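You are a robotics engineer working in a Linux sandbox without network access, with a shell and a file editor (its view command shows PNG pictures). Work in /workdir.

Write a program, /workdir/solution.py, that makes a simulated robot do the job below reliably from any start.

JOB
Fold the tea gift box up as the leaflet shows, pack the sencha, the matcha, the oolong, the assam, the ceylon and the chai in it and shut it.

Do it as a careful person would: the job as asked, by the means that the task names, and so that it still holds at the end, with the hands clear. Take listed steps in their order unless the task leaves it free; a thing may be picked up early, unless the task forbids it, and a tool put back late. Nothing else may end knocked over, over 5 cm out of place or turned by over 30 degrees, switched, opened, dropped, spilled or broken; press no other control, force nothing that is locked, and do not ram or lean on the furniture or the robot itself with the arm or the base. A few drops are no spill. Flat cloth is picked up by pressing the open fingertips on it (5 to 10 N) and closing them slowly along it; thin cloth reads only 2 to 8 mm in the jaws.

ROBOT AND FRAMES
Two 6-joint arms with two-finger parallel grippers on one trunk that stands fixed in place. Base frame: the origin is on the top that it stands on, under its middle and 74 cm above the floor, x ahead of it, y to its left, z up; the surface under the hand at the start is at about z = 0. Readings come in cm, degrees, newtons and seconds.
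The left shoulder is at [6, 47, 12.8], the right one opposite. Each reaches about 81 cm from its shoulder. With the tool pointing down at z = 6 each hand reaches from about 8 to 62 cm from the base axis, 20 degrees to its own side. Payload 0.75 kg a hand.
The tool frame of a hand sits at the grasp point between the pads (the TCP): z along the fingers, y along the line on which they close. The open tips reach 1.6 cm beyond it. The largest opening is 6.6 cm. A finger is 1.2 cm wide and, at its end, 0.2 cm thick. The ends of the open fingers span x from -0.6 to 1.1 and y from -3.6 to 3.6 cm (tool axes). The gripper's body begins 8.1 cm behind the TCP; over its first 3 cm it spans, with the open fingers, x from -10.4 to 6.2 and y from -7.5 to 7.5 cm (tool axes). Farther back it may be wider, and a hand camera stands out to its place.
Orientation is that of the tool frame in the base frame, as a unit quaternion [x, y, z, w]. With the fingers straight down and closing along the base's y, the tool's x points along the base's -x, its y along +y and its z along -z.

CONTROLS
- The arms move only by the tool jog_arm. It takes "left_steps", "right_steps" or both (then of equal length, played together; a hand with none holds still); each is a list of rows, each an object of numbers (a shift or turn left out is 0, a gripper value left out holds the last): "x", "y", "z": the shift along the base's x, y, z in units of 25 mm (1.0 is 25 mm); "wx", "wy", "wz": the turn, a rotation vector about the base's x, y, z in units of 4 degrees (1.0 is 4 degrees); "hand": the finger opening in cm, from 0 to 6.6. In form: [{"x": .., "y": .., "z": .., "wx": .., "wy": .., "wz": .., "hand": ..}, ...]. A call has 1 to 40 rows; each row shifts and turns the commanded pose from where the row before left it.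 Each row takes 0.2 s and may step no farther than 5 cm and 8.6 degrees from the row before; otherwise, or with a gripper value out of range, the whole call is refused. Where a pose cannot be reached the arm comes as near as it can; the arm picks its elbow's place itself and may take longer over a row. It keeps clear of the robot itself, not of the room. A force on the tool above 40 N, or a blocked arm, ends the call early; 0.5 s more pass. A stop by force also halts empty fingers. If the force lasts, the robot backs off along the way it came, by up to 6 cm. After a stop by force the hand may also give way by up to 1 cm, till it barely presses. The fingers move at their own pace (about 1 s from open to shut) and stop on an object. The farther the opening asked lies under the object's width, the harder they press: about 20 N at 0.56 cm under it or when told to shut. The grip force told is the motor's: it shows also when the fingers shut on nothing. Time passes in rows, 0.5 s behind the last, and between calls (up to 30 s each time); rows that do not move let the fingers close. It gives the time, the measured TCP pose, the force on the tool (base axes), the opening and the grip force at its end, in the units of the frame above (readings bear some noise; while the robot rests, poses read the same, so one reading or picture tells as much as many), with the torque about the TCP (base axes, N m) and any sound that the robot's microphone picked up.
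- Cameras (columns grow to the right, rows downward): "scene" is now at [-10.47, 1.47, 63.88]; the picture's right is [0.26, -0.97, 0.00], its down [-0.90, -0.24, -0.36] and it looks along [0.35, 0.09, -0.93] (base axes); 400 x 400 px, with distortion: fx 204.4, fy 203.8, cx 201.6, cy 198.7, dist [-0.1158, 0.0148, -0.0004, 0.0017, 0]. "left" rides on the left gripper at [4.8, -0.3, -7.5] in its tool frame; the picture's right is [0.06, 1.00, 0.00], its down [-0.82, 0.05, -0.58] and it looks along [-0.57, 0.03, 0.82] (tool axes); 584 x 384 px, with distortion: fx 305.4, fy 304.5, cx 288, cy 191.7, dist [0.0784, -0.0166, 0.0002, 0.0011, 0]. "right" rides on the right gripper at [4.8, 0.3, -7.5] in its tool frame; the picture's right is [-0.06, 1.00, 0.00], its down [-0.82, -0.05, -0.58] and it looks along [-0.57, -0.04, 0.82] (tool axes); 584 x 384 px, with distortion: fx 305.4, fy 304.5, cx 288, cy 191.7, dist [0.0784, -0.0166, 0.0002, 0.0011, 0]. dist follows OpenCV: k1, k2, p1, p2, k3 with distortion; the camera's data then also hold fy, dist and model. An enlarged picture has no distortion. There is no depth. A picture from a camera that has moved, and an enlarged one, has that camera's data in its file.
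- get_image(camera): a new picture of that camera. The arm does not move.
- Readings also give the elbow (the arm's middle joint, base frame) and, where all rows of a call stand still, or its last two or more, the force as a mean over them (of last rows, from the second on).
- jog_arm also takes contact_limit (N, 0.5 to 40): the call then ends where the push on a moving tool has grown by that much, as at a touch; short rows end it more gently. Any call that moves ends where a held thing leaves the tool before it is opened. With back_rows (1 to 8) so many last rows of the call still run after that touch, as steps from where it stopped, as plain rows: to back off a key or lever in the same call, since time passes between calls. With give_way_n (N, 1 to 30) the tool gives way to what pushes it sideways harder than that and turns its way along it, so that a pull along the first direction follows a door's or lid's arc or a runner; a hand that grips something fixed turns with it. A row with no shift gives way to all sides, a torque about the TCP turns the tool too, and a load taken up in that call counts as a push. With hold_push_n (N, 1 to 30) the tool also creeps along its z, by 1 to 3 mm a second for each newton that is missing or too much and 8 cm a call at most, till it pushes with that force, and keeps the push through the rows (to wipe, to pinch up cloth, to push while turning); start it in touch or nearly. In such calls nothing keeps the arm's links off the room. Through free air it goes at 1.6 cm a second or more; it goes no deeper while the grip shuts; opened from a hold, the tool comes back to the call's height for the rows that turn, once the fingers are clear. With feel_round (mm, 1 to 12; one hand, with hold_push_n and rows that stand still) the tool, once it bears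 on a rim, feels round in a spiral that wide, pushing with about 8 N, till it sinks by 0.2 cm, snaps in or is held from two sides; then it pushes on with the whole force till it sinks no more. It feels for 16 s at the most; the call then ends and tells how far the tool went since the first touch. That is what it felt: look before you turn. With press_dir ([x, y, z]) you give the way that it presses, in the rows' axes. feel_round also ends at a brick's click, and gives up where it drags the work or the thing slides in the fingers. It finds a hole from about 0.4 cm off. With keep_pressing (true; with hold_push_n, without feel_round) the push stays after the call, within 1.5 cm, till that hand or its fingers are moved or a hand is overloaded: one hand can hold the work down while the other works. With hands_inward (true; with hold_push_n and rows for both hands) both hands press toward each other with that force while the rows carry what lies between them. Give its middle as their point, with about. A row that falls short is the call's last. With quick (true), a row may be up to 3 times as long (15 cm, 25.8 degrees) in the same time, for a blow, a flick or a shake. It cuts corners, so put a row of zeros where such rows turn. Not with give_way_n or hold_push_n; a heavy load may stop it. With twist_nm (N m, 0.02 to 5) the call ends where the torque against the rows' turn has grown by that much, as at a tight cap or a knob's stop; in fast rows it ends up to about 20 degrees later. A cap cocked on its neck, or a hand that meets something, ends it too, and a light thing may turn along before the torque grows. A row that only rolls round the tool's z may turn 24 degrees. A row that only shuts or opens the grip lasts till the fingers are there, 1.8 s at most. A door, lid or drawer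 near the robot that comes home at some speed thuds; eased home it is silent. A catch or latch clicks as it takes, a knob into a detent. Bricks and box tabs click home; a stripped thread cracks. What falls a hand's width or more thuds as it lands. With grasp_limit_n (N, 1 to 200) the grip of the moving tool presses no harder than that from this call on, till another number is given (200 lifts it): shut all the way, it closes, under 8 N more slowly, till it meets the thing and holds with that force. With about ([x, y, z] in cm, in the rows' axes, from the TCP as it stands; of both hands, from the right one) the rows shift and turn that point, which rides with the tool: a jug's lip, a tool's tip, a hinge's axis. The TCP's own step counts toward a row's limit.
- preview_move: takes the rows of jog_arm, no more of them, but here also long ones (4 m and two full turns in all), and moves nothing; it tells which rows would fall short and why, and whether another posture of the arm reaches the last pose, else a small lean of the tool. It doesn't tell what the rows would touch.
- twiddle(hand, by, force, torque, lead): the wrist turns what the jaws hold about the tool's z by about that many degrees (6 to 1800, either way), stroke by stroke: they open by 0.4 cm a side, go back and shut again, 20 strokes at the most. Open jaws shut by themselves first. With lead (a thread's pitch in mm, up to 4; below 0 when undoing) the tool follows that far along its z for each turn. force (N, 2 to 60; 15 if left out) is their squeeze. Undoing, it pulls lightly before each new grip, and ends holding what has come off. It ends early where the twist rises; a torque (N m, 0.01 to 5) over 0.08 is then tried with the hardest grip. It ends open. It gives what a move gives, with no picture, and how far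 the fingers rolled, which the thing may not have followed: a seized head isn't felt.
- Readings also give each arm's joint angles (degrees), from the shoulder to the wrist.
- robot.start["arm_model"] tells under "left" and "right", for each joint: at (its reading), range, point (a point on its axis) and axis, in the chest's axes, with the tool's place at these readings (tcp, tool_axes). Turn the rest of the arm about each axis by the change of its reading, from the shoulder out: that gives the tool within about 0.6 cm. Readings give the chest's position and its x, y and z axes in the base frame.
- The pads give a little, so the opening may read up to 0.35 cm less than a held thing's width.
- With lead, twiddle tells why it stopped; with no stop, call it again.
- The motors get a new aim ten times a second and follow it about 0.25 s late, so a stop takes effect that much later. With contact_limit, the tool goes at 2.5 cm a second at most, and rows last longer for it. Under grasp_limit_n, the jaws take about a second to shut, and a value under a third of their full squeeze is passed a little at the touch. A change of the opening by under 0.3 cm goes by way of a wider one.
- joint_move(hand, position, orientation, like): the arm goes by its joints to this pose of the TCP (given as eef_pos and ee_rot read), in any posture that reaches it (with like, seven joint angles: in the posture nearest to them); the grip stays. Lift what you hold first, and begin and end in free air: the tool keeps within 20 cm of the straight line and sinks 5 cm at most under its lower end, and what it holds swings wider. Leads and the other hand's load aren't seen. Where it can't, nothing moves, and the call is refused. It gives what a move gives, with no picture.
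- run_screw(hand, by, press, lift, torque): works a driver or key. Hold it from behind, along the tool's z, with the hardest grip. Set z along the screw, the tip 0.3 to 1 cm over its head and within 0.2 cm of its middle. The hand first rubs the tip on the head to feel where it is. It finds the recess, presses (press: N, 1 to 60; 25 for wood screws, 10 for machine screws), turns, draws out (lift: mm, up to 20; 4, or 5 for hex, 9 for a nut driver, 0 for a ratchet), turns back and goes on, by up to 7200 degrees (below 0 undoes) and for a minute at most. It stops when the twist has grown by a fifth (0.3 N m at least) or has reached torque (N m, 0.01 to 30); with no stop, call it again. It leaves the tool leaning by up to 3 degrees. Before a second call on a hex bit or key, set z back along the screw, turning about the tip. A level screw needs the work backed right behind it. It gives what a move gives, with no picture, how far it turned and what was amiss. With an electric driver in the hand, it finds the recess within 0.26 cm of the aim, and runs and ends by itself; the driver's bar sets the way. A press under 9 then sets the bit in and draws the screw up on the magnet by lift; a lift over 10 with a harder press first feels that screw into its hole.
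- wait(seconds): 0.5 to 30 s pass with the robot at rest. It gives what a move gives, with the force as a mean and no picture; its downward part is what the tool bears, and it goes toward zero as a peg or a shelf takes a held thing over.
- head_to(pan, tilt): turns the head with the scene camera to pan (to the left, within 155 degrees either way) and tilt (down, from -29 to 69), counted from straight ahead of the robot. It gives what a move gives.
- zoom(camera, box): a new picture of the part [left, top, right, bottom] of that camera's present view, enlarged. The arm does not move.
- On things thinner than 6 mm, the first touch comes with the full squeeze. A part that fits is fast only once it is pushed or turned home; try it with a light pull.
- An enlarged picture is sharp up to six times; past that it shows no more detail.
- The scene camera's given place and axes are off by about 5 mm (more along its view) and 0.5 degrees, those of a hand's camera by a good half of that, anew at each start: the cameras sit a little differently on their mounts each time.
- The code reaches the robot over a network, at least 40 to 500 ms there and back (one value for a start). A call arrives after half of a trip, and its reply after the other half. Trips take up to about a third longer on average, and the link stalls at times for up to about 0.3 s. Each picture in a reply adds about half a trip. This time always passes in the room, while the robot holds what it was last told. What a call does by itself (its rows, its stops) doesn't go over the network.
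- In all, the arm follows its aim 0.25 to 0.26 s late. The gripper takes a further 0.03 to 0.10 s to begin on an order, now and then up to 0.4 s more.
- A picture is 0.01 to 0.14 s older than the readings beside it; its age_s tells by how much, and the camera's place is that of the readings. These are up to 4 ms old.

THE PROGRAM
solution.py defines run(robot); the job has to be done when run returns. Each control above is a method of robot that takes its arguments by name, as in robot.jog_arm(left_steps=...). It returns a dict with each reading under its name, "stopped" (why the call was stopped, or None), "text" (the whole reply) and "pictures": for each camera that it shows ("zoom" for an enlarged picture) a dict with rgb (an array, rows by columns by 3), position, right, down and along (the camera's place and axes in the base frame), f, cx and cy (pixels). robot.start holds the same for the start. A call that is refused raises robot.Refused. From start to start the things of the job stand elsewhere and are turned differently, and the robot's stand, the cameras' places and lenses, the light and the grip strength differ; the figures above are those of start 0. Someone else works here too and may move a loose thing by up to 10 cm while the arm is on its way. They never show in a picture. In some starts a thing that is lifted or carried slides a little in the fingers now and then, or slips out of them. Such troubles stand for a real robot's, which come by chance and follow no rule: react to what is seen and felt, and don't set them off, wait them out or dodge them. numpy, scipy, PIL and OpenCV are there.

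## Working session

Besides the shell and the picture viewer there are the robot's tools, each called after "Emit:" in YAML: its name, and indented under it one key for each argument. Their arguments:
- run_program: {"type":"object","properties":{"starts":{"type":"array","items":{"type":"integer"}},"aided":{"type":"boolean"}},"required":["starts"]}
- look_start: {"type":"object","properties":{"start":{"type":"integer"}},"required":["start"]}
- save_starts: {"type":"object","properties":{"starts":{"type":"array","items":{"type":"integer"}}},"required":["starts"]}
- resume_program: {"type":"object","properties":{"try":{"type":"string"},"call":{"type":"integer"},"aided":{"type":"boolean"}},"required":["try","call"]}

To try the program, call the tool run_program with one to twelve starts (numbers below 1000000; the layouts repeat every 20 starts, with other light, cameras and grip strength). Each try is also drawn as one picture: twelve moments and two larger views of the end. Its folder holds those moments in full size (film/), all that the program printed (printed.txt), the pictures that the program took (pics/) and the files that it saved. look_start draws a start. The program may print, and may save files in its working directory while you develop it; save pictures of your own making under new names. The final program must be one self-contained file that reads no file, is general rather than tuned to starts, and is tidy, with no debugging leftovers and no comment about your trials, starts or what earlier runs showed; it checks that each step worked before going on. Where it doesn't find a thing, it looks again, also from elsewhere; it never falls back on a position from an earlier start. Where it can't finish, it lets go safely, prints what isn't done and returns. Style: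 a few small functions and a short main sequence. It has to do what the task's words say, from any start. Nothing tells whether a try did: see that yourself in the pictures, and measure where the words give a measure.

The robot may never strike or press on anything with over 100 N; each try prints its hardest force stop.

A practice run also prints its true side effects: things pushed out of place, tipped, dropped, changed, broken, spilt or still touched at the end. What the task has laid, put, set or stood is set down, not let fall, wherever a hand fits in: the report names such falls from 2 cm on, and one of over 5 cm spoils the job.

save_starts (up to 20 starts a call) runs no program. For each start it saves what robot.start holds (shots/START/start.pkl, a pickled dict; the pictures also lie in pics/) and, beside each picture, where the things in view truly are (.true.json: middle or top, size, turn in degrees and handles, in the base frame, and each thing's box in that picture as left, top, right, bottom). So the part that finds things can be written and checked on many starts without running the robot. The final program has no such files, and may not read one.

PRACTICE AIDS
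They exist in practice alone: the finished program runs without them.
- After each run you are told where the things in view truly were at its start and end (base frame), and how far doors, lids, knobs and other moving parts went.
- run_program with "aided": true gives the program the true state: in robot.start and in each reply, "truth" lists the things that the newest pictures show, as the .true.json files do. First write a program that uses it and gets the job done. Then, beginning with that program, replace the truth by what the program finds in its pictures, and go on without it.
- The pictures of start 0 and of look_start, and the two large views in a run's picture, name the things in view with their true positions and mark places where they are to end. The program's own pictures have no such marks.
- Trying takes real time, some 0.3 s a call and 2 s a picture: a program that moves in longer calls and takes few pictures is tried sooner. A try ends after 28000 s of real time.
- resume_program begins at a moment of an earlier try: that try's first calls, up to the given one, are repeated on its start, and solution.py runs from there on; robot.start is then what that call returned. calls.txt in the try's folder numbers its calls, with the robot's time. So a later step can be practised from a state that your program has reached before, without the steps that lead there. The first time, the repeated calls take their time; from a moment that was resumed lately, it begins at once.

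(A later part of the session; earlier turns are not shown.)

```bash
cd /workdir; cat job.py
```

```text
# ---------------------------------------------------------------- handling the card

OTHER = {"left": "right", "right": "left"}
FORK = 3.2  # the jaws' opening when one finger goes under the card
ANY = (-90, 180)


def arc(start, end, gap=10):
    return np.linspace(start, end, int(np.ceil(abs(end - start) / gap)) + 1)


def aside(st, hand):
    """The way of a hand to its waiting place, where it hides nothing."""
    return st.over(hand, st.finger(hand, np.array([24, 5 + 29 * SIDE[hand], 12]), 15, 30))


def park(st):
    st.move({hand: aside(st, hand) for hand in SIDE})


def let_go(st, hand, at=None, back=4.5, opening=2.6):
    at = st.arms[hand].goal if at is None else at
    return [Leg(at, width=opening)] * 3 + [Leg(pose(-back * at[:3, 2]) @ at, step=2)]


def back_off(st, first):
    """Takes the hands off the card, one after the other, wherever they are."""
    for hand in (first, OTHER[first]):
        with suppress(Failure):
            st.move({hand: let_go(st, hand, back=7.5, opening=np.clip(st.arms[hand].width + 2, FORK, OPEN))})
    park(st)
    for hand in SIDE:
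        st.renew_aim(hand)


def attempt(st, step, hand, panels, mishaps=()):
    """Tries a step and looks how these panels stand then: as meant, or as in one of the mishaps."""
    try:
        step(st, hand)
        st.look(panels, mishaps)
    except Failure:
        back_off(st, hand)
        st.look(panels, mishaps)


def repeat(st, step, hand, wanted, mishaps=()):
    """Does a step till these panels stand within their wanted angles."""
    for _ in range(3):
        attempt(st, step, hand, wanted, mishaps)
        if all(low <= st.box[panel] <= high for panel, (low, high) in wanted.items()):
            return
    raise Failure(f"the {next(iter(wanted))} panel won't fold")


def hold_down(st, hand, x, y, stance=(25, 35, -12), ways=None, force=20):
    """Pins the card to the table with the shut fingers, while the other hand goes its way.

    The stance (tilt, swing and twist) keeps the hand clear of the other one and of the walls."""
    arm = st.arms[hand]
    down = st.finger(hand, st.spot(hand, x, y, CARD), *stance)
    if arm.push.any() and np.linalg.norm(between(arm.goal, down)[:3]) < 1.5:
        return st.move(ways or {})
    way = st.over(hand, pose(1.2 * UP) @ down, width=0) + [Leg(down, step=0.6), Leg(down, -0.55 * force * UP)]
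    st.move({hand: way, **(ways or {})})
    missing = force - arm.force[2]
    if missing > 4:
        st.move({hand: [Leg(down, arm.push - 0.6 * missing * UP)]})


def fork(st, hand, point, tilt=45, swing=32):
    """The pose of a leaning hand with its lower fingertip at the point."""
    return st.finger(hand, point, tilt, swing, offset=np.copysign(FORK / 2, tilt))


def behind(at, frame, depth):
    """Sets the shut fingers against the back of a panel whose edge they pass by that depth."""
    hull = [(x + slope * d, y * (0.2 + 0.42 * d), TIP[2] - d)
            for x, slope in ((-0.1, -0.32), (0.88, 0.17)) for y in (1, -1) for d in (0, depth)]
    return pose(-carry(np.linalg.inv(frame) @ at, hull)[:, 2].max() * frame[:3, 2]) @ at


def grip_pose(st, hand, panel, spot, inward, twist=45, **angles):
    """The pose of a hand whose fingers point `inward` over a panel's edge and end at the spot (both in the flat blank).

    Of its two ways round, it is the one nearer to that twist."""
    frame = st.frame(panel, **angles)
    jaws = turn(UP, st.box["yaw"] - SIDE[hand] * twist)[:, 1]
    return hand_pose(carry(frame, (*spot, CARD / 2)), frame[:3, :3] @ (*inward, 0), frame[:3, 2] * np.sign(frame[:3, 2] @ jaws))


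def pinch(st, hand, grip, ways=None, opening=3.6):
    way = st.over(hand, pose(-4 * grip[:3, 2]) @ grip, width=opening) + [Leg(grip, step=1.2)]
    st.move({hand: way, **(ways or {})}, free=True)
    st.move({hand: [Leg(grip, width=0)] * 3})


def pinch_side(st, hand, x=0):
    """Takes hold of a standing side from above, while the other hand goes aside."""
    grip = grip_pose(st, hand, f"{hand} side", (x, SIDE[hand] * 10.5), (-0.1 * x, -SIDE[hand]))
    pinch(st, hand, grip, {OTHER[hand]: aside(st, OTHER[hand])})


def bending(st, hand, panel, stages):
    """The way of a hand that holds a panel and takes it through these stages, each a set of creases' angles."""
    held = np.linalg.inv(st.frame(panel)) @ st.arms[hand].goal
    return [Leg(st.frame(panel, **angles) @ held, step=1) for angles in stages]


def swung(st, hand, point, axis, angle):
    """The way of a hand that swings what it holds about a line, given in the box's axes."""
    line = carry(st.frame(), point), st.frame()[:3, :3] @ axis
    return [Leg(turn_about(*line, a) @ st.arms[hand].goal, step=1.5) for a in arc(0, angle, 6)]


def slip_under(st, hand, under, lift, width=FORK):
    """The other hand lifts the card along the way `lift`, and lowers it again once this finger is under it."""
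    other = OTHER[hand]
    before = pose(-4 * under[:3, 2] * (1, 1, 0.4)) @ under
    st.move({other: lift, hand: st.over(hand, before, 7, width)})
    st.settle(hand, 0.25)
    st.move({hand: [Leg(under, step=0.8)]})
    st.move({other: lift[::-1]})


def fold_over(st, hand, panel, spot, most, force=0, swing=32, tilts=(45, 25, 20), first=None):
    """The finger at this spot under a panel presses it over that far and holds it; it springs back by a good third.

    With `first` (an x and a swing) the finger starts elsewhere, and slides to the spot once the panel is up."""
    way, last = [], (spot[0], swing)
    for angle in arc(max(12, st.box[panel] - 5), most):
        x, swing = (np.interp(angle, (50, 85), ends) for ends in zip(first or last, last))
        frame = st.frame(panel, **{panel: angle})
        at = fork(st, hand, carry(frame, (x, SIDE[hand] * spot[1], -0.25)), np.interp(angle, (45, 100, 160), tilts), swing)
        way.append(Leg(at, step=0.7, width=FORK))
    st.move({hand: way + [Leg(at, force * frame[:3, 2])] * 14})
    st.move({hand: [Leg(pose(-at[:3, 2] * (7, 7, 4.8)) @ at, step=1.2)]})


# ---------------------------------------------------------------- the sides and their ears


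def learn_from_blank(st):
    """Finds the flat blank, and learns from it how the cameras and the arms truly stand."""
    loose, spread = {"x": 0.7, "y": 0.7, "yaw": 2.0}, np.diag([0.01, 0.01, 0.8, 0.01, 0.01, 0.01]) ** 2
    st.box.update(find_blank(st.overview))
    st.scene_shift = np.eye(4)
    if fit_box(st.overview, st.box, loose, spread)[2] < 0.5:
        raise Failure("the flat box isn't seen")
    st.move({hand: [Leg(st.finger(hand, st.spot(hand, -3, 18, 14), 10, 15))] for hand in SIDE}, free=True)
    st.box, st.scene_shift, _, _ = fit_box(st.scene_view(box_corners(st.box)), st.box, loose, spread)
    st.flat = st.frame()
    for x, y, z, tilt, swing, twist in ((-6, 11, 10, 10, 15, 15), (-4, 11, 6, 15, 40, 75), (-3, 11, 5, 35, 30, 20)):
        st.move({hand: [Leg(st.finger(hand, st.spot(hand, x, y, z), tilt, swing, twist))] for hand in SIDE}, free=True)
        for hand in SIDE:
            st.calibrate(hand)


def pin_floor(st, hand, ways=None):
    hold_down(st, hand, 3.5, 3, (25, 15, 20), ways, 27)


def beside_ear(st, hand):
    return fork(st, hand, st.spot(hand, 11.8, 13.8, 1.5), swing=45)


def lift_ear(st, hand):
    """Bends a back ear off the table by the friction of a fingertip that pushes on its edge."""
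    s, side, ear = SIDE[hand], f"{hand} side", f"{hand} back ear"
    edge, out = np.array([10.5, s * 11.86, 0]), unit([1, s * 1.85, 0])

    def at(point):
        return st.finger(hand, point, 20, 28.4, offset=OPEN / 2)

    floor = st.frame()
    pin_floor(st, OTHER[hand], {hand: st.over(hand, at(carry(floor, edge + 0.5 * out + UP)), width=OPEN)})
    st.calibrate(hand)
    st.move({hand: [Leg(at(carry(floor, edge + 0.45 * out - 0.1 * UP)), step=0.3)]})
    edge[2] = np.clip(st.arms[hand].tip(s * OPEN / 2)[2] - 0.07, -0.1, 0.3)  # just on the table: pressed on it, it jams
    st.move({hand: [*(Leg(at(carry(floor, edge + 0.45 * out + z * UP)), step=0.3) for z in (0.6, 0.05)),
                    Leg(at(carry(floor, edge - 0.1 * out)), -floor[:3, :3] @ out * 8, 0.3)]})
    touch = carry(np.linalg.inv(floor), st.arms[hand].tip(s * OPEN / 2))
    frames = [st.frame(ear, **{side: a, ear: b}) for a, b in ((0, 0), (6, 16), (7, 30), (7, 42))]
    force = 23 if st.box[ear] < 3 else 12
    st.move({hand: [Leg(at(carry(f, touch + 0.2 * UP) - 0.2 * UP), -force * f[:3, :3] @ out, 0.25) for f in frames]})
    st.move({hand: [Leg(pose(floor[:3, :3] @ out * 1.5) @ st.arms[hand].goal, step=0.5),
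                    Leg(beside_ear(st, hand), width=FORK)]}, free=True)
    st.box[ear] = 15


def wedge_side(st, hand):
    """Slides a fingertip under a raised ear to the side's corner, and bends the side up from there."""
    if st.box[f"{hand} back ear"] < 6:
        repeat(st, lift_ear, hand, {f"{hand} back ear": (6, 60)})
    pin_floor(st, OTHER[hand], {hand: st.over(hand, beside_ear(st, hand), width=FORK)})
    st.calibrate(hand)
    path = ((10.9, 12.9, 0.1), (9.4, 11.6, 0.05), (5.8, 11.5, 0.1))
    st.move({hand: [Leg(fork(st, hand, st.spot(hand, *point), swing=45), step=0.5) for point in path]})
    fold_over(st, hand, f"{hand} side", (1.5, 11.45), 95, first=(5.3, 45))
    st.box[f"{hand} side"] = 45


def straighten_ear(st, hand):
    ear, side = f"{hand} back ear", f"{hand} side"
    pin_floor(st, OTHER[hand])
    pinch(st, hand, grip_pose(st, hand, ear, (9.2, SIDE[hand] * 10.7), (0, -SIDE[hand]), 0))
    way = bending(st, hand, ear, [{side: a, ear: b} for a, b in ((70, 5), (86, 0), *[(86, -22)] * 4, (70, 0))])
    st.move({hand: way + let_go(st, hand, way[-1].pose)})
    st.box[ear] = 0


def fold_side(st, hand):
    """Gets a finger under a side that is off the table, and presses it over on the floor."""
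    side = f"{hand} side"
    pin_floor(st, OTHER[hand])
    st.look([side])
    _, y, z = carry(np.linalg.inv(st.frame()) @ st.frame(side), (0, SIDE[hand] * 12.5, 0))
    y, z = abs(y), max(z - 1.1, 0.55)
    outside = fork(st, hand, st.spot(hand, 1, y + 1.8, z))
    st.move({hand: st.over(hand, pose(2 * UP) @ outside, 5, FORK) + [Leg(outside, step=1.5)]}, free=True)
    st.settle(hand, 0.2)
    st.move({hand: [Leg(fork(st, hand, st.spot(hand, 1, y - 0.4, z)), step=0.7)]})
    fold_over(st, hand, side, (1, 11.55), 151, 6)
    st.move({hand: aside(st, hand)})
    st.box.update({side: 82, f"{hand} front ear": -7, f"{hand} back ear": -7})


def shift_box(st, hand, back):
    """Slides the box, by the side that the hand holds, clear of the trunk and that far back from the leaflet."""
    def drawn_back(frame):
        flap = carry(np.linalg.inv(st.flat) @ frame, [(27, 6, 0), (27, -6, 0)])[:, 0].max()
        return pose((27 - back - flap, 0, 0)) @ frame

    y, yaw = 16.2, -15
    held = np.linalg.inv(st.frame()) @ st.arms[hand].goal
    frames = [drawn_back(st.frame(y=st.box["y"] + t * (y - st.box["y"]), yaw=st.box["yaw"] + t * (yaw - st.box["yaw"])))
              for t in (0, 0.5, 1)]
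    st.move({hand: [Leg(frame @ held, step=1.2) for frame in frames]})
    st.box.update(x=frames[-1][0, 3], y=y, yaw=yaw)


def seesaw(st, hand):
    """Pins a flat side to the table while the other hand swings the floor up, so that it stands up a little after."""
    other = OTHER[hand]
    pinch_side(st, other)
    shift_box(st, other, 1.7)
    st.look()
    hold_down(st, hand, 0, 9.8, (37, 35, -12))
    way = swung(st, other, (0, SIDE[hand] * 8.15, CARD / 2), (SIDE[other], 0, 0), 46)
    st.move({other: way + way[-1:] * 6})
    st.move({hand: [Leg(pose(UP * 1.2) @ st.arms[hand].goal), Leg(fork(st, hand, st.spot(hand, 4.5, 15, 3.5)), width=FORK)]})
    st.move({other: way[::-1]})
    st.box[f"{hand} side"] = 19
    st.look([f"{hand} side"])
    shift_box(st, other, 1.4)
    st.move({other: let_go(st, other)})


def fold_front_ear(st, hand):
    """Pinches a front ear from above and twists it in, well past the square."""
    ear, side = f"{hand} front ear", f"{hand} side"
    hold_down(st, OTHER[hand], 14, 5.2)
    st.look([side, ear])
    st.move({hand: st.over(hand, st.finger(hand, st.spot(hand, -8, 8.3, 7.5), 10, 90, 179))}, free=True)
    st.box[side] = min(st.box[side] + 8, 88)
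    pinch(st, hand, grip_pose(st, hand, ear, (-9.2, SIDE[hand] * 10.7), (-0.17, -SIDE[hand]), 180 - st.box[ear]))
    way = bending(st, hand, ear, [{side: 88, ear: a} for a in (*arc(st.box[ear], 150, 14), *[150] * 8, *arc(150, 92, 14))])
    st.move({hand: way + let_go(st, hand, way[-1].pose)})
    st.move({hand: aside(st, hand)})
    st.box.update({side: 80, ear: 83})


def sweep_back_ear(st, hand):
    """Pushes a back ear round till it lies against its side; it springs back to the square."""
    ear = f"{hand} back ear"
    frames = [st.frame(ear, **{ear: angle}) for angle in arc(-50, 176, 12)]
    way = [Leg(behind(st.finger(hand, carry(f, (9.4, SIDE[hand] * 10.6, 0)), 12, 30), f, 1.8), step=0.9) for f in frames]
    hold_down(st, OTHER[hand], -3, 2.6, (24, 15, 10), {hand: st.over(hand, pose(3 * UP) @ way[0].pose, width=0)})
    st.settle(hand, 0.2)
    st.move({hand: way + way[-1:] * 8 + way[:-5:-1] + [Leg(pose(4.5 * UP) @ way[-4].pose, step=1.5)]})
    park(st)
    st.box[ear] = 94


# ---------------------------------------------------------------- the front wall


def raise_front(st, hand):
    """Raises the front wall, and creases the rim above it by a twist of the pinched inner wall."""
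    other = OTHER[hand]
    pinch_side(st, other)
    lift = [Leg(pose(st.frame()[:3, :3] @ (0, SIDE[hand] * z ** 2 / 30, z)) @ st.arms[other].goal, step=1.2)
            for z in (0, 1.2, 2.4, 3.6)]
    slip_under(st, hand, fork(st, hand, st.spot(hand, -15.2, 1.5, 0.4), -45, 90), lift)
    st.move({other: let_go(st, other)})
    hold_down(st, other, 8.5, 4)
    way = []
    for angle in arc(10, 90):
        point = carry(st.frame("front", front=angle), (np.interp(angle, (60, 90), (-14.8, -13)), SIDE[hand] * 0.8, -0.1))
        way.append(Leg(fork(st, hand, point, np.interp(angle, (45, 90), (-45, -8)), 90), step=0.8))
    st.move({hand: way})
    grips = [pose(slack * UP) @ grip_pose(st, hand, "rim", (-11.25, SIDE[hand] * 0.8), (1, 0), 90, front=a, rim=b)
             for a, b, slack in ((88, 0, 0), (92, 28, 0.1), (75, 40, 0.3), (55, 56, 0.3), (30, 82, 0.3), (45, 50, 0.3))]
    st.move({hand: [Leg(pose(st.frame()[:3, 0] * 1.2) @ grips[0], step=0.8), Leg(grips[0], step=0.4, width=0)] + [Leg(grips[0])] * 3})
    way = [Leg(grip, step=0.6) for grip in grips]
    st.move({hand: way[:-1] + way[-2:-1] * 8 + way[-1:] + let_go(st, hand, grips[-1], 7.5)})
    st.move({hand: aside(st, hand)})
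    st.box.update(front=43, rim=37)


def across_wall(st, hand, x, z, tilt, lean=20, offset=0.0):
    """The pose of a hand whose jaws lie across the front wall; it leans along the wall toward its own side."""
    tip = st.spot(hand, x, 4.4, z)
    return turn_about(tip, st.frame()[:3, 0], -SIDE[hand] * lean) @ st.finger(hand, tip, tilt, 90, offset=offset)


def astride(st, hand, front, roll, height=None):
< truncated lines 319-457 >
...hand]
    stages = [(back, 0) for back in arc(26, 90)] + [(90, lid) for lid in arc(0, 56)]
    beside, under = (pushing_lid(st, hand, y, [(17, 0)])[0] for y in (10, 6.8))
    pin = st.finger(other, st.spot(other, -5.8, 3.5, 5.13), 42, -80, 10)
    st.move({other: st.over(other, pose(1.2 * UP) @ pin, width=0), hand: st.over(hand, beside.pose, width=0)}, free=True)
    st.settle(hand, 0.25)
    st.settle(other)
    st.move({other: [Leg(pin, step=0.6), Leg(pin, -12 * UP)]})
    st.move({hand: [under] + pushing_lid(st, hand, 6, stages)})


def back_the_box(st, hand):
    """Goes astride the lid's hinge, with one fingertip on the lid and the other behind the back wall."""
    arm, other = st.arms[hand], OTHER[hand]
    way = [on_lid(st, hand, 56, LID_REAR, (8.1, 5.4), width) for width in np.linspace(0.1, 5.9, 9)]
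    if st.box["back"] < 75 or st.box["lid"] < 40:
        bring_lid_over(st, hand)
    else:
        way = st.over(hand, pose(2 * UP) @ way[-1].pose, 10, 5.9) + way[-1:]
    st.move({hand: way + [on_lid(st, hand, 58, LID_REAR, (6.6, 3.2), 5.9)]})
    if PEEKS: st.scene_view(box_corners(st.box|{"back":90,"lid":0})); trace(st, 'astride')
    if np.linalg.norm(arm.tip() - carry(arm.goal, TIP)) > 2.0:
        raise Failure("the lid catches on a wall")
    st.move({other: [Leg(pose(-6.5 * st.arms[other].goal[:3, 2]) @ st.arms[other].goal, step=1.5)]})


def tuck_flap(st, hand):
    """Squeezes the flap under the lid and leads its edge in; where that lands on the front wall, it squeezes farther."""
    arm = st.arms[hand]
    st.move({hand: st.over(hand, over_flap(st, hand, 48, 60, 6).pose, 13.7, 6)}, free=True)
    st.settle(hand, 0.2)
    st.move({hand: [over_flap(st, hand, lid, 60, 6) for lid in (56, 65)]})
    if PEEKS: st.scene_view(box_corners(st.box|{"back":90,"lid":0})); trace(st, 'before flap')
    wide, narrow = (over_flap(st, hand, 65, angle).width for angle in (50, 130))
    st.move({hand: [over_flap(st, hand, 65, np.interp(width, (narrow, wide), (130, 50)), width)
                    for width in np.linspace(5.6, narrow, 8)]}, free=True)
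    for give in (0.2, 0.45, 0.45):
        st.box["x"] += give
        squeezed = over_flap(st, hand, 65, 130, narrow)
        st.move({hand: [squeezed]}, free=True)
        st.settle(hand, 0.2)
        if PEEKS: st.scene_view(box_corners(st.box|{"back":90,"lid":0})); trace(st, 'squeezed')
        st.move({hand: [over_flap(st, hand, 73, 130, narrow), on_lid(st, hand, 78, LID_FRONT, (-5.0, 5.3), narrow)]})
        if PEEKS: st.scene_view(box_corners(st.box|{"back":90,"lid":0})); trace(st, 'lowered')
        if arm.tip()[2] - carry(arm.goal, TIP)[2] < 0.6:
            return
        st.move({hand: [squeezed]})
    raise Failure("the flap lands on the front wall")


def shut_lid(st, hand):
    """While the other hand backs the box, this one tucks the flap in and presses the lid home."""
    other = OTHER[hand]
    back_the_box(st, other)
    tuck_flap(st, hand)
    way = [on_lid(st, hand, lid, LID_FRONT, (-8, z), width)
           for lid, z, width in ((82, 4.3, st.arms[hand].width), (83, 5.2, 3.5), (84, 5.5, 4.3), (85, 5.5, 5.2))]
    home = on_lid(st, hand, 91.5, LID_FRONT, (-8, 4.7), 5.2, (0, 0, -3))
    st.move({hand: way + [home._replace(step=0.3)] * 14}, most=25)
    if PEEKS: st.scene_view(box_corners(st.box|{"back":90,"lid":0})); trace(st, 'pressed')
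    st.move({other: [Leg(pose(4 * UP + st.frame()[:3, 0]) @ st.arms[other].goal, step=1)]})
    st.move({hand: [Leg(pose(4 * UP) @ home.pose, step=0.7)]})
    park(st)
    st.box.update(back=88, lid=93, flap=85)


def lid_from_the_side(st, hand):
    """The lid's angle as seen from beside the box, where a gap under it would show."""
    st.move({hand: st.over(hand, st.finger(hand, st.spot(hand, 0, 15.5, 4), 30, 0, 90), 8, OPEN)}, free=True)
    _, _, seen = fit_folds(st.hand_view(hand), {**st.box, "back": 88, "lid": 92}, ["lid"])
    park(st)
    if PEEKS: log("   side look", seen["lid"])
    return seen["lid"]


def press_lid(st, hand):
    down = st.finger(hand, st.spot(hand, -3.3, 0, 4.5), 15, 35)
    st.move({hand: st.over(hand, pose(3 * UP) @ down, 9, 0)}, free=True)
    st.move({hand: [Leg(down, -4 * UP, 0.3)] * 16 + [Leg(pose(4 * UP) @ down, step=0.7)]}, most=25)
    park(st)


# ---------------------------------------------------------------- packing

PLACES = [(x, y) for y in (4.35, 0, -4.35) for x in (-2.05, 2.4)]
WALLS = [(x, y, 0) for x in np.linspace(-6, 6.3, 13) for y in (8.15, -8.15)] + [
    (x, y, 0) for x in (-6, 6.3) for y in np.linspace(-8, 8, 17)]


def survey(st):
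    """Looks where the box and the tins are; for a tin that doesn't show, it looks with the hands' cameras too."""
    park(st)
    st.look(["back"])
    middle, reach = np.array([15, 8, 0]), 32
    view = st.scene_view(middle + reach * np.array([[-0.6, -1, 0], [-0.6, 1, 0], [0.6, -1, 0], [0.6, 1, 0]]))
    tins = name_tins(find_discs(view, middle, reach)[:14], LID_TINTS)
    for hand, x, y in (("left", 15, 29), ("right", 14, -15), ("left", 11, 12)):
        missing = [name for name in LID_TINTS if name not in tins]
        if missing:
            st.move({hand: st.over(hand, st.finger(hand, np.array([x, y, 14]), 0, 0, 0), width=OPEN)}, free=True)
            discs = find_discs(st.hand_view(hand), (x + 9, y), 16)
            tins |= name_tins([disc for disc in discs if room(disc[1][None], tins.values()) > 1], missing)
            park(st)
    return tins


def is_packed(st, foot):
    """Whether a tin stands in the box, clear of where the lid's wings and flap come down."""
    x, y, _ = carry(np.linalg.inv(st.frame()), foot)
    return -3.2 < x < 3.7 and abs(y) < 5.05


def room(points, others):
    """How far each point is from the nearest of the other tins."""
    return np.min([np.full(len(points), 9.0)] + [np.linalg.norm(points[:, :2] - foot[:2], axis=1) - TIN_WIDTH / 2 for foot in others], 0)


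def off_walls(st, points):
    return np.linalg.norm(points[:, None, :2] - carry(st.frame(), WALLS)[:, :2], axis=2).min(1)


def free_place(st, hand, others):
    """Where the next tin is to stand, and the hand's stance that keeps its fingers off the loose back ears.

    It is the free place nearest to the hand's side, or a little off that if neighbours crowd it."""
    places = np.array([(x, SIDE[hand] * y, CARD) for x, y in PLACES])
    place = places[np.argmax(np.minimum(room(carry(st.frame(), places), others), 1))]
    shifts = np.array([(x, y, 0) for x in np.linspace(-0.6, 0.6, 7) for y in np.linspace(-0.6, 0.6, 7)])
    spots = carry(st.frame(), np.clip(place + shifts, (-2.3, -4.5, 0), (2.7, 4.5, 1)))
    merit = np.minimum(room(spots, others), 2.5) - 0.3 * np.linalg.norm(shifts, axis=1)
    return spots[merit.argmax()], (135 if place[0] > 0 and SIDE[hand] * place[1] > 0 else 45, 0)


def open_spot(st, hand, foot, others):
    """A free spot on the table near a tin, far enough from the arm's foot and from the trunk for an upright hand."""
    shifts = np.array([(x, y, 0) for x in range(11) for y in range(-10, 11)])
    spots = foot + shifts
    off_arm, off_mast = (np.linalg.norm(spots[:, :2] - middle, axis=1) for middle in (st.arms[hand].points[0, :2], 0))
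    clear = np.min([room(spots, others), off_walls(st, spots) - 3, off_arm - 15, off_mast - 10], 0)
    return spots[(np.minimum(clear, 3) - 0.1 * np.linalg.norm(shifts, axis=1)).argmax()]


def over_tin(st, hand, foot, stance):
    """The pose of the hand at a tin that stands on that point. The stance is its twist and its tilt about the jaws' line."""
    twist, tilt = stance
    return st.finger(hand, foot + 0.65 * UP, tilt, twist + 90, twist)


def roomy_grip(st, hand, foot, others):
    """The stance and the opening that keep the fingers best clear of the tin's neighbours and of the walls.

    The hand tilts only where it can't reach the tin upright."""
    def merit(choice):
        twist, opening = choice
        corners = [(x, s * (opening / 2 + 0.6), 0) for x in (-0.5, 1.1) for s in (1, -1)]
        fingers = carry(over_tin(st, hand, foot, (twist, 0)), corners)
        return min(*room(fingers, others), *off_walls(st, fingers) - 0.9, (opening - TIN_WIDTH) / 2) - abs(twist - 45) / 1000

    def in_reach(stance, opening, margin):
        shifts = [(0, 0, 6), *margin * np.array([(1, 1, 0), (-1, 1, 0), (-1, -1, 0), (1, -1, 0)])]
        return st.can_reach(hand, [pose(shift) @ over_tin(st, hand, foot, stance) for shift in shifts], opening)

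    choices = [max(((twist, opening) for opening in (4.6, 5.1, 5.6)), key=merit) for twist in range(-30, 121, 15)]
    leeways = (0, 1.2), (0, 0.5), (27, 0.5), (-35, 0.5), (27, 0.2), (27, 0), (-35, 0)
    for (tilt, margin), (twist, opening) in product(leeways, sorted(choices, key=merit, reverse=True)):
        if in_reach((twist, tilt), opening, margin):
            return (twist, tilt), opening
    raise Failure("the tin is out of reach")


def off_trunk(at):
    """A pose moved ahead to where the hand can turn freely."""
    return pose((max(0, 11 - at[0, 3]), 0, 0)) @ at


def holds_tin(arm):
    return abs(arm.width + 0.15 - TIN_WIDTH) < 0.45


def pick_tin(st, hand, foot, others):
    """Takes hold of the tin that the hand's camera finds near that point. Gives where it stood, and the hand's stance."""
    stance, opening = roomy_grip(st, hand, foot, others)
    grip = over_tin(st, hand, foot, stance)
    way = st.over(hand, off_trunk(pose(7 * UP) @ grip), 8, opening) + [Leg(pose(z * UP) @ grip) for z in (7, 3)]
    st.move({hand: way}, free=True)
    near = [seen for roundness, seen, _ in find_discs(st.hand_view(hand), foot, 5, foot[2] + TIN_HEIGHT)
            if roundness > 0.35 and np.linalg.norm(seen - foot) < 1.8]
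    if not near:
        raise Failure("the tin is gone")
    grip = over_tin(st, hand, near[0], stance)
    st.move({hand: [Leg(grip, step=1.2)]}, free=True)
    st.move({hand: [Leg(grip, width=0)] * 3})
    if not holds_tin(st.arms[hand]):
        raise Failure("the tin isn't in the jaws")
    return near[0], stance


def set_tin_down(st, hand, place, stance):
    """Carries the tin over the wall and lowers it; where it meets a neighbour, it tries a little beside."""
    arm = st.arms[hand]
    lifted = pose((6.3 - arm.tip()[2] + 0.65) * UP) @ arm.goal
    st.move({hand: [Leg(lifted, step=2), Leg(off_trunk(lifted))]}, free=True, laden=True)
    st.move({hand: st.over(hand, pose(6 * UP) @ over_tin(st, hand, place, stance), 0)}, free=True, laden=True)
    for shift in ((0, 0, 0), (0, 0.5, 0), (0, -0.5, 0), (0.5, 0, 0), (-0.5, 0, 0)):
        down = over_tin(st, hand, place + shift, stance)
        st.move({hand: [Leg(pose(2.7 * UP) @ down, step=1.2)]}, free=True, laden=True)
        st.settle(hand, 0.2)
        st.move({hand: [Leg(pose(0.6 * UP) @ down, step=1), Leg(down, -3 * UP, 0.3)]}, laden=True)
        if arm.tool[2, 3] - down[2, 3] < 1.15:
            return st.move({hand: let_go(st, hand, back=6, opening=TIN_WIDTH + 0.6)})
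        st.move({hand: [Leg(pose(2.7 * UP) @ arm.goal, step=1.2)]}, laden=True)
    raise Failure("the tin finds no room")


def give_tin_up(st, hand, origin, stance):
    """Stands a held tin back where it was, or failing that lowers it where it is till it bears."""
    arm = st.arms[hand]
    with suppress(Failure):
        return set_tin_down(st, hand, origin, stance)
    st.move({hand: [Leg(pose((0.65 - arm.tip()[2]) * UP) @ arm.goal, step=0.5)]}, laden=True, most=12)


def move_tin(st, foot, others):
    """Takes a tin into the box, or failing that back to where it stood. Tells whether it was set down in the box.

    A tilted hand doesn't fit into the box, so it only sets its tin out in the open."""
    hand = "left" if foot[1] > 3 else "right"
    with suppress(Failure):
        origin, stance = pick_tin(st, hand, foot, others)
        upright = not stance[1]
        with suppress(Failure):
            set_tin_down(st, hand, *(free_place(st, hand, others) if upright else (open_spot(st, hand, foot, others), stance)))
            return upright
        if holds_tin(st.arms[hand]):
            give_tin_up(st, hand, origin, stance)
    back_off(st, hand)
    return False


def pack_tin(st, name, tins):
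    """Packs a tin, and takes it up again till it is set down well. Gives where the tins are after that."""
    for _ in range(6):
        set_down = name in tins and move_tin(st, tins[name], [foot for other, foot in tins.items() if other != name])
        tins = survey(st)
        if set_down and name in tins and is_packed(st, tins[name]):
            return tins
    raise Failure(f"the {name} can't be packed")


# ---------------------------------------------------------------- the job


def get_ready(st):
    """Where the blank doesn't show well, the hands go aside and the head looks from elsewhere."""
    for pan in (10, 40, -20):
        with suppress(Failure):
            return learn_from_blank(st)
        park(st)
        st.robot.head_to(pan=pan, tilt=62)
        st.overview = View(st.robot.get_image(camera="scene")["pictures"]["scene"])
    learn_from_blank(st)


def fold_sides(st):
    ears = {hand: {f"{hand} front ear": ANY, f"{hand} back ear": ANY} for hand in SIDE}
    repeat(st, wedge_side, "left", {"left side": (20, 100), "left back ear": ANY})
    repeat(st, straighten_ear, "left", {"left back ear": (-25, 10), "left side": ANY})
    repeat(st, fold_side, "left", {"left side": (72, 110), **ears["left"]})
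    repeat(st, seesaw, "right", {"right side": (12, 100)})
    repeat(st, fold_side, "right", {"right side": (72, 110), **ears["right"]})


def fold_front(st):
    for hand in ("right", "left"):
        repeat(st, fold_front_ear, hand, {f"{hand} front ear": (70, 110), f"{hand} side": ANY})
    repeat(st, raise_front, "left", {"front": (25, 95), "rim": ANY})
    repeat(st, roll_front, "left", {"front": (80, 100)},
           [{"front": 45, "rim": 45, "inner": inner} for inner in (0, 45, 90)])


def fold_back(st):
    for hand in ("right", "left"):
        repeat(st, sweep_back_ear, hand, {f"{hand} back ear": (85, 115)})
    repeat(st, raise_back, "right", {"back": (18, 90), "lid": ANY})
    repeat(st, fold_flap, "left", {"flap": (50, 95), "back": ANY})
    for hand in ("right", "left"):
        repeat(st, fold_wing, hand, {f"{hand} wing": (85, 110), "back": ANY})


def pack_tins(st):
    tins = survey(st)
    for _ in range(3):
        for name in LID_TINTS:
            if name not in tins or not is_packed(st, tins[name]):
                tins = pack_tin(st, name, tins)


def shut_box(st):
    mishaps = [{"back": back, "lid": lid, "flap": flap}
               for back, lid, flap in ((88, 93, 85), (86, 78, 89), (84, 48, 65), (45, 48, 65), (15, 0, 65))]
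    for _ in range(5):
        attempt(st, press_lid if st.box["lid"] > 84 else shut_lid, "left", ["lid", "back"], mishaps)
        if st.box["lid"] > 70:
            st.box["lid"] = lid_from_the_side(st, "left")
        if st.box["lid"] > 91.5:
            return
    raise Failure("the lid won't stay down")
```

```bash
cd /workdir; cat head.py base.py arm.py main.py
```

```text
"""Folds the tea gift box up as its leaflet shows, packs the six tins in it and shuts it.

A model of the box, with one angle for each crease, is fitted to the pictures after every step, and the hands'
ways are laid out on that model. Lengths are in cm, angles in degrees, forces in newtons.
"""
import re
from collections import namedtuple
from contextlib import suppress
from itertools import product

import cv2
import numpy as np
from scipy.linalg import block_diag
from scipy.ndimage import gaussian_filter1d, map_coordinates, maximum_filter1d
from scipy.optimize import least_squares, linear_sum_assignment
from scipy.spatial.transform import Rotation

SIDE = {"left": 1, "right": -1}
UP = np.array([0.0, 0.0, 1.0])

# ---------------------------------------------------------------- geometry


def unit(v):
    return np.asarray(v, float) / np.linalg.norm(v)


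def turn(axis, degrees):
    return cv2.Rodrigues(unit(axis) * np.radians(degrees))[0]


def pose(position, axes=np.eye(3)):
    frame = np.eye(4)
    frame[:3, :3], frame[:3, 3] = axes, position
    return frame


def turn_about(point, axis, degrees):
    axes = turn(axis, degrees)
    return pose(point - axes @ point, axes)


def carry(frame, points):
    return np.asarray(points, float) @ frame[:3, :3].T + frame[:3, 3]


def nudge(six, pivot):
    """A shift (cm) and a turn (rotation vector, degrees) about the pivot."""
    axes = cv2.Rodrigues(np.radians(six[3:]))[0]
    return pose(six[:3] + pivot - axes @ pivot, axes)


def between(start, end):
    """The shift and turn that take one pose to another."""
    return np.r_[end[:3, 3] - start[:3, 3], Rotation.from_matrix(end[:3, :3] @ start[:3, :3].T).as_rotvec(degrees=True)]


# ---------------------------------------------------------------- the arms

JOINTS = [0, 1, 3, 4, 5, 6]  # the third of the seven readings is no joint
LAG = np.array([0.2, 0.55, 0.55, 0.4, 0.45, 0.25])  # degrees that friction keeps each joint behind its aim
STIFFNESS = np.array([1.2, 4.5, 4.5, 2.0, 3.0, 1.0])  # N m per degree
PLAY = np.diag([0.08, 0.08, 0.08, 0.4, 0.4, 0.3]) ** 2  # how far the hand strays from its calibration
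TIP = np.array([0.39, 0.0, 1.56])  # the middle of the shut fingers' end, in the tool frame
OPEN = 6.6
MAST_BERTH = 12.0  # how far a passing hand keeps from the trunk

# A stretch of a hand's way: the tool's true pose at its end, its push there (N), cm a row, the jaws' opening.
Leg = namedtuple("Leg", "pose push step width", defaults=(np.zeros(3), 4.0, None))


class Failure(Exception):
    """A step of the job can't be done."""


def as_row(step):
    return dict(zip(("x", "y", "z", "wx", "wy", "wz"), (step / [2.5, 2.5, 2.5, 4, 4, 4]).tolist()))


def finger_edges(width):
    """Points on the fingers' outlines as the hand camera sees them, the edges' directions and the finger's side."""
    lines = [((0.88, 0, 1.55), (-0.1, 0, 1.57)), ((-0.1, 0, 1.57), (-1.6, 0.41, -2.5)),
             ((1.49, 1.51, -1.5), (0.88, 0.2, 1.55))]
    rows = [(((1 - t) * a + t * b + (0, width / 2, 0)) * (1, s, 1), (b - a) * (1, s, 1), s)
            for s in (1, -1) for a, b in np.array(lines) for t in np.linspace(0.15, 0.85, 10)]
    return map(np.array, zip(*rows))


def camera_mount(view, tool, width):
    """The hand camera's place in the tool frame, found from where the fingers show."""
    mount = np.linalg.inv(tool) @ view.place
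    points, along, side = finger_edges(width)
    shift = np.zeros(3)
    for reach in (25, 10, 4):
        at, on, *moved = (view.pixels(points + d, pose(shift) @ mount) for d in (0, 0.01 * along, *(-0.01 * np.eye(3))))
        normal = (on - at) @ [[0, 1], [-1, 0]] * side[:, None]
        normal /= np.linalg.norm(normal, axis=1, keepdims=True)
        steps = np.arange(-reach, reach + 1)
        light = sample(view.light, at[:, None] + steps[None, :, None] * normal[:, None])
        rise = np.maximum(np.diff(light), 0) * (light[:, :-1] < 0.5)
        peak = rise * (np.abs(np.arange(2 * reach) - rise.argmax(1)[:, None]) <= 2)
        off = peak @ (steps[:-1] + 0.5) / (peak.sum(1) + 1e-9)
        slopes = np.stack([((m - at) * normal).sum(1) / 0.01 for m in moved], 1)
        good = peak.sum(1) > 0.1
        shift += least_squares(lambda d: np.r_[(slopes @ d - off)[good], (shift + d) / 0.3], np.zeros(3), loss="cauchy").x
    return pose(shift) @ mount


class Arm:
    """One arm: where its hand truly is, and which aims take it along a way."""

    def __init__(self, hand, start):
        self.hand, self.side = hand, SIDE[hand]
        model = start["arm_model"][hand]
        self.zero, self.range, self.axes, self.points = (
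            np.array(model[k], float)[JOINTS] for k in ("at", "range", "axis", "point"))
        self.points += start["chest position"]
        self.range[2, 0] = 15  # the elbow is never quite stretched
        self.home = pose(np.add(model["tcp"], start["chest position"]),
                         Rotation.from_matrix(np.transpose(model["tool_axes"])).as_matrix())
        self.bias = np.zeros(9)  # of the six joints and of the arm's foot
        self.bias_spread = np.diag([1.2, 1.2, 1.2, 2.5, 2, 2.5, 0.9, 0.9, 0.3]) ** 2
        self.stray = np.zeros(6)
        self.sag = np.array([0, -0.5, -0.45, 0, -0.15, 0])  # degrees that its weight takes each joint off its aim
        self.read(start)
        self.restart()
        self.mount = camera_mount(View(start["pictures"][hand]), self.reading, self.width)

    def chain(self, joints):
        """The tool's pose at these joint angles, and how each joint shifts and turns it (per degree)."""
        frame, axes, points = np.eye(4), [], []
        for axis, point, angle in zip(self.axes, self.points, joints - self.zero):
            axes.append(frame[:3, :3] @ axis)
            points.append(carry(frame, point))
            frame = frame @ turn_about(point, axis, angle)
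        tool = frame @ self.home
        return tool, np.hstack([np.radians(np.cross(axes, tool[:3, 3] - points)), axes]).T

    def solve(self, target, joints):
        """The joint angles near the given ones that put the tool at the target."""
        weight = np.array([1, 1, 1, 0.3, 0.3, 0.3])
        for _ in range(40):
            tool, slopes = self.chain(joints)
            miss, slopes = between(tool, target) * weight, slopes * weight[:, None]
            if np.abs(miss).max() < 0.004:
                break
            step = np.linalg.solve(slopes.T @ slopes + 2e-4 * np.eye(6), slopes.T @ miss)
            joints = np.clip(joints + step / max(1, np.abs(step).max() / 15), *self.range.T)
        return joints

    def true_pose(self, joints):
        tool = pose(self.bias[6:]) @ self.chain(joints + self.bias[:6])[0]
        return nudge(self.stray, tool[:3, 3]) @ tool

    def joints_for(self, target, joints):
        target = pose(-self.bias[6:]) @ nudge(-self.stray, target[:3, 3]) @ target
        return self.solve(target, joints + self.bias[:6]) - self.bias[:6]

    def read(self, reply):
        self.reading = pose(reply[self.hand + "_eef_pos"], Rotation.from_quat(reply[self.hand + "_ee_rot"]).as_matrix())
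        self.joints = self.solve(self.reading, np.array(reply[self.hand + "_joint angles"])[JOINTS])
        self.tool = self.true_pose(self.joints)
        self.width = reply[self.hand + "_width"]
        self.force = np.array(reply[self.hand + "_wrist_force"])

    def row(self, leg):
        """The row that takes the tool to the end of a short leg, in spite of friction."""
        wish = self.joints_for(leg.pose, self.wish)
        lean = np.degrees(self.chain(wish)[1][:3].T @ leg.push) / 100 / STIFFNESS
        self.drag = np.clip(self.drag + (wish + lean - self.wish - self.lean) / 0.12, -1, 1)
        self.wish, self.lean, self.goal, self.push = wish, lean, leg.pose, leg.push
        step = between(self.aim, self.chain(wish + lean + LAG * self.drag + self.sag)[0])
        step /= max(1, np.linalg.norm(step[:3]) / 4.9, np.linalg.norm(step[3:]) / 8.5)
        self.aim = nudge(step, self.aim[:3, 3]) @ self.aim
        return as_row(step) if leg.width is None else as_row(step) | {"hand": float(leg.width)}

    def divide(self, way):
        """The way in legs of one row each."""
        legs = [Leg(self.goal, self.push)]
        for leg in way:
            start, push = legs[-1][:2]
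            span = between(start, leg.pose)
            count = max(np.linalg.norm(span[:3]) / leg.step, np.linalg.norm(span[3:]) / 7,
                        np.linalg.norm(leg.push - push) / 7, 0.01)
            legs += [leg._replace(pose=nudge(span * t, start[:3, 3]) @ start, push=push + t * (leg.push - push))
                     for t in np.linspace(0, 1, int(np.ceil(count)) + 1)[1:]]
        return legs[1:]

    def restart(self):
        """Goes on from where the arm stands."""
        self.aim, self.goal, self.wish = self.reading, self.tool, self.joints
        self.push, self.lean, self.drag = np.zeros(3), np.zeros(6), np.zeros(6)

    def learn_sag(self):
        """After a move through free air: aims off by what the joints fell short."""
        self.sag = np.clip(self.sag + 0.5 * np.clip(self.wish - self.joints, -0.6, 0.6), -1.5, 1.5)

    def tip(self, offset=0.0):
        return carry(self.tool, TIP + (0, offset, 0))


def hand_pose(tip, pointing, closing, offset=0.0):
    """The tool's pose with the fingers' end (or a point `offset` beside it) at `tip`."""
    z = unit(pointing)
    y = unit(closing - z * np.dot(closing, z))
    axes = np.column_stack([np.cross(y, z), y, z])
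    return pose(tip - axes @ (TIP + (0, offset, 0)), axes)


class Station:
    """The robot with its two arms, and what is known of the box."""

    def __init__(self, robot):
        self.robot = robot
        self.arms = {hand: Arm(hand, robot.start) for hand in SIDE}
        self.overview = View(robot.start["pictures"]["scene"])
        self.scene_shift = np.eye(4)
        self.flat = np.eye(4)  # where the blank lay at first, with its flap at the leaflet
        self.clicks = 0
        self.box = dict.fromkeys(["x", "y", "yaw", *NAMES[1:]], 0.0)  # its place, and the angle of each crease

    def take(self, reply):
        self.clicks += str(reply.get("heard")).count("click")
        for arm in self.arms.values():
            arm.read(reply)
        return reply

    def frame(self, panel="floor", **angles):
        """Where a panel is, or where it would be with these creases folded so."""
        return panel_frames({**self.box, **angles})[panel]

    def spot(self, hand, x, y, z):
        """A point given in the box's axes, with y counted toward the hand's own side."""
        return carry(self.frame(), (x, SIDE[hand] * y, z))

    def finger(self, hand, tip, tilt, swing, twist=None, offset=0.0):
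        """The hand's pose with its fingers' end at `tip`.

        It leans by `tilt` toward its own side, turned by `swing` toward the lid. The jaws' line is turned
        by `twist` in the same way; `offset` picks a point on it, outward from the middle."""
        s = SIDE[hand]
        lean, jaws = (turn(UP, self.box["yaw"] - s * a)[:, 1] for a in (swing, swing if twist is None else twist))
        pointing = -UP * np.cos(np.radians(tilt)) - s * lean * np.sin(np.radians(tilt))
        return hand_pose(tip, pointing, jaws, s * offset)

    def over(self, hand, target, height=7.0, width=None):
        """A way up, across at that height and down to the target."""
        def raised(at):
            return pose(UP * max(0.0, height + 3.3 * abs(at[2, 1]) - carry(at, TIP)[2])) @ at

        if np.abs(between(self.arms[hand].goal, target)).max() < 1:
            return [Leg(target, width=width)]
        start, end = raised(self.arms[hand].goal), raised(target)
        half_way = nudge(between(start, end) / 2, start[:3, 3]) @ start
        if start[:3, 0] @ end[:3, 0] < -0.6:  # the wrist turns the way round that it can
            half_way = self.finger(hand, carry(half_way, TIP), 0, 0, 90)
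        half_way[0, 3] = max(half_way[0, 3], np.sqrt(max(0, MAST_BERTH ** 2 - half_way[1, 3] ** 2)))
        return [Leg(start), Leg(half_way), Leg(end, width=width), Leg(target, step=3)]

    def move(self, ways, free=False, laden=False, most=None):
        """Takes hands along their ways, side by side. With `free` they end in free air; `most` limits their push."""
        limit = {"contact_limit": most} if most else {}
        todo = {hand: self.arms[hand].divide(way) for hand, way in ways.items() if way}
        while todo:
            done = min(40, max(map(len, todo.values())))
            reply = self.take(self.robot.jog_arm(**limit, **{
                hand + "_steps": [*map(self.arms[hand].row, legs[:done]), *[{"x": 0}] * (done - len(legs))]
                for hand, legs in todo.items()}))
            if reply["stopped"] or "out of reach" in reply["text"]:
                holds = {hand: [Leg(arm.goal, arm.push)] for hand, arm in self.arms.items() if hand not in todo and arm.push.any()}
                for arm in self.arms.values():
                    arm.restart()
                if laden or "left the tool" not in reply["text"]:
                    raise Failure("a move was stopped")
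                done = int(re.search(r"row (\d+)", reply["text"])[1])  # a finger only lost its touch with the card
                todo = {hand: legs[min(done, len(legs)) - 1:] for hand, legs in todo.items()} | holds
            else:
                todo = {hand: legs[done:] for hand, legs in todo.items() if legs[done:]}
        for hand in ways if free else ():
            self.arms[hand].learn_sag()

    def can_reach(self, hand, targets, width):
        arm = self.arms[hand]
        aims = [arm.aim] + [arm.chain(arm.joints_for(target, arm.wish) + arm.sag)[0] for target in targets]
        rows = [as_row(between(*pair)) | {"hand": width} for pair in zip(aims, aims[1:])]
        return "short" not in self.robot.preview_move(**{hand + "_steps": rows})["text"]

    def renew_aim(self, hand):
        """Tells a hand in free air its aim outright; a broken-off call leaves it in doubt."""
        aim = self.arms[hand].aim
        with suppress(self.robot.Refused):
            self.take(self.robot.joint_move(hand=hand, position=aim[:3, 3].tolist(),
                                            orientation=Rotation.from_matrix(aim[:3, :3]).as_quat().tolist(),
                                            like=np.insert(self.arms[hand].joints, 2, 0).tolist()))

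    def settle(self, hand, within=0.12):
        """Corrects a hand that stands in free air till it is at its goal."""
        arm = self.arms[hand]
        for _ in range(2):
            if np.linalg.norm(arm.tool[:3, 3] - arm.goal[:3, 3]) > within:
                self.move({hand: [Leg(arm.goal)]}, free=True)

    def hand_view(self, hand):
        arm = self.arms[hand]
        view = View(self.robot.get_image(camera=hand)["pictures"][hand])
        view.place = arm.tool @ arm.mount
        return view

    def scene_view(self, points):
        """An enlarged picture of the part of the scene that holds these points."""
        pixels = self.overview.pixels(points, self.scene_shift @ self.overview.place)
        middle, half = (pixels.max(0) + pixels.min(0)) / 2, np.ptp(pixels, axis=0).max() / 2 + 6
        box = np.clip(np.r_[middle - half, middle + half], 0, np.tile(self.overview.light.shape[::-1], 2))
        return View(self.robot.zoom(camera="scene", box=box.astype(int).tolist())["pictures"]["zoom"], self.scene_shift)

    def look(self, panels=(), guesses=()):
        """Finds anew where the box lies and how far these panels are folded; `guesses` are other ways it may stand."""
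        for _ in range(2):
            states = [{**self.box, **guess} for guess in ({}, *guesses)]
            view = self.scene_view(np.vstack([box_corners(state) for state in states]))
            fits = [fit_folds(view, place_box(view, state, 5), panels) for state in states]
            _, quality, state = max(fits, key=lambda fit: fit[0])
            if quality > 0.33:
                self.box = state
                return
            view = self.scene_view(np.vstack([box_corners(self.box) + shift for shift in ((12, 12, 0), (-12, -12, 0))]))
            self.box = place_box(view, self.box, 14)
        raise Failure("the box isn't seen")

    def calibrate(self, hand):
        """Learns from the blank in the hand's picture how the arm truly stands."""
        arm = self.arms[hand]
        arm.stray = np.zeros(6)
        tool = arm.tool = arm.true_pose(arm.joints)
        slopes = np.hstack([arm.chain(arm.joints)[1], np.eye(6)[:, :3]])
        spread = slopes @ arm.bias_spread @ slopes.T + PLAY
        _, shift, share, left = fit_box(self.hand_view(hand), self.box, {}, spread, tool[:3, 3])
        if share < 0.4:
            raise Failure("a hand's camera doesn't see the box")
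        seen = shift @ tool
        gain = arm.bias_spread @ slopes.T @ np.linalg.inv(spread)
        arm.bias += gain @ between(tool, seen)
        arm.bias_spread -= gain @ (spread - left) @ gain.T
        arm.stray = between(arm.true_pose(arm.joints), seen)
        arm.tool = seen
        arm.goal = arm.true_pose(arm.wish)


STAGES = {"finding the box": get_ready, "folding its sides": fold_sides, "folding its front": fold_front,
          "folding its back and lid": fold_back, "packing the tins": pack_tins, "shutting the lid": shut_box}


def run(robot):
    st = Station(robot)
    todo = list(STAGES)
    try:
        while todo:
            STAGES[todo[0]](st)
            todo.pop(0)
        print("The box is folded, packed and shut.")
    except (Failure, robot.Refused) as trouble:
        with suppress(Failure, robot.Refused):
            back_off(st, "left")
        print(f"Stopped: {trouble}. Not done: {', '.join(todo)}.")
```

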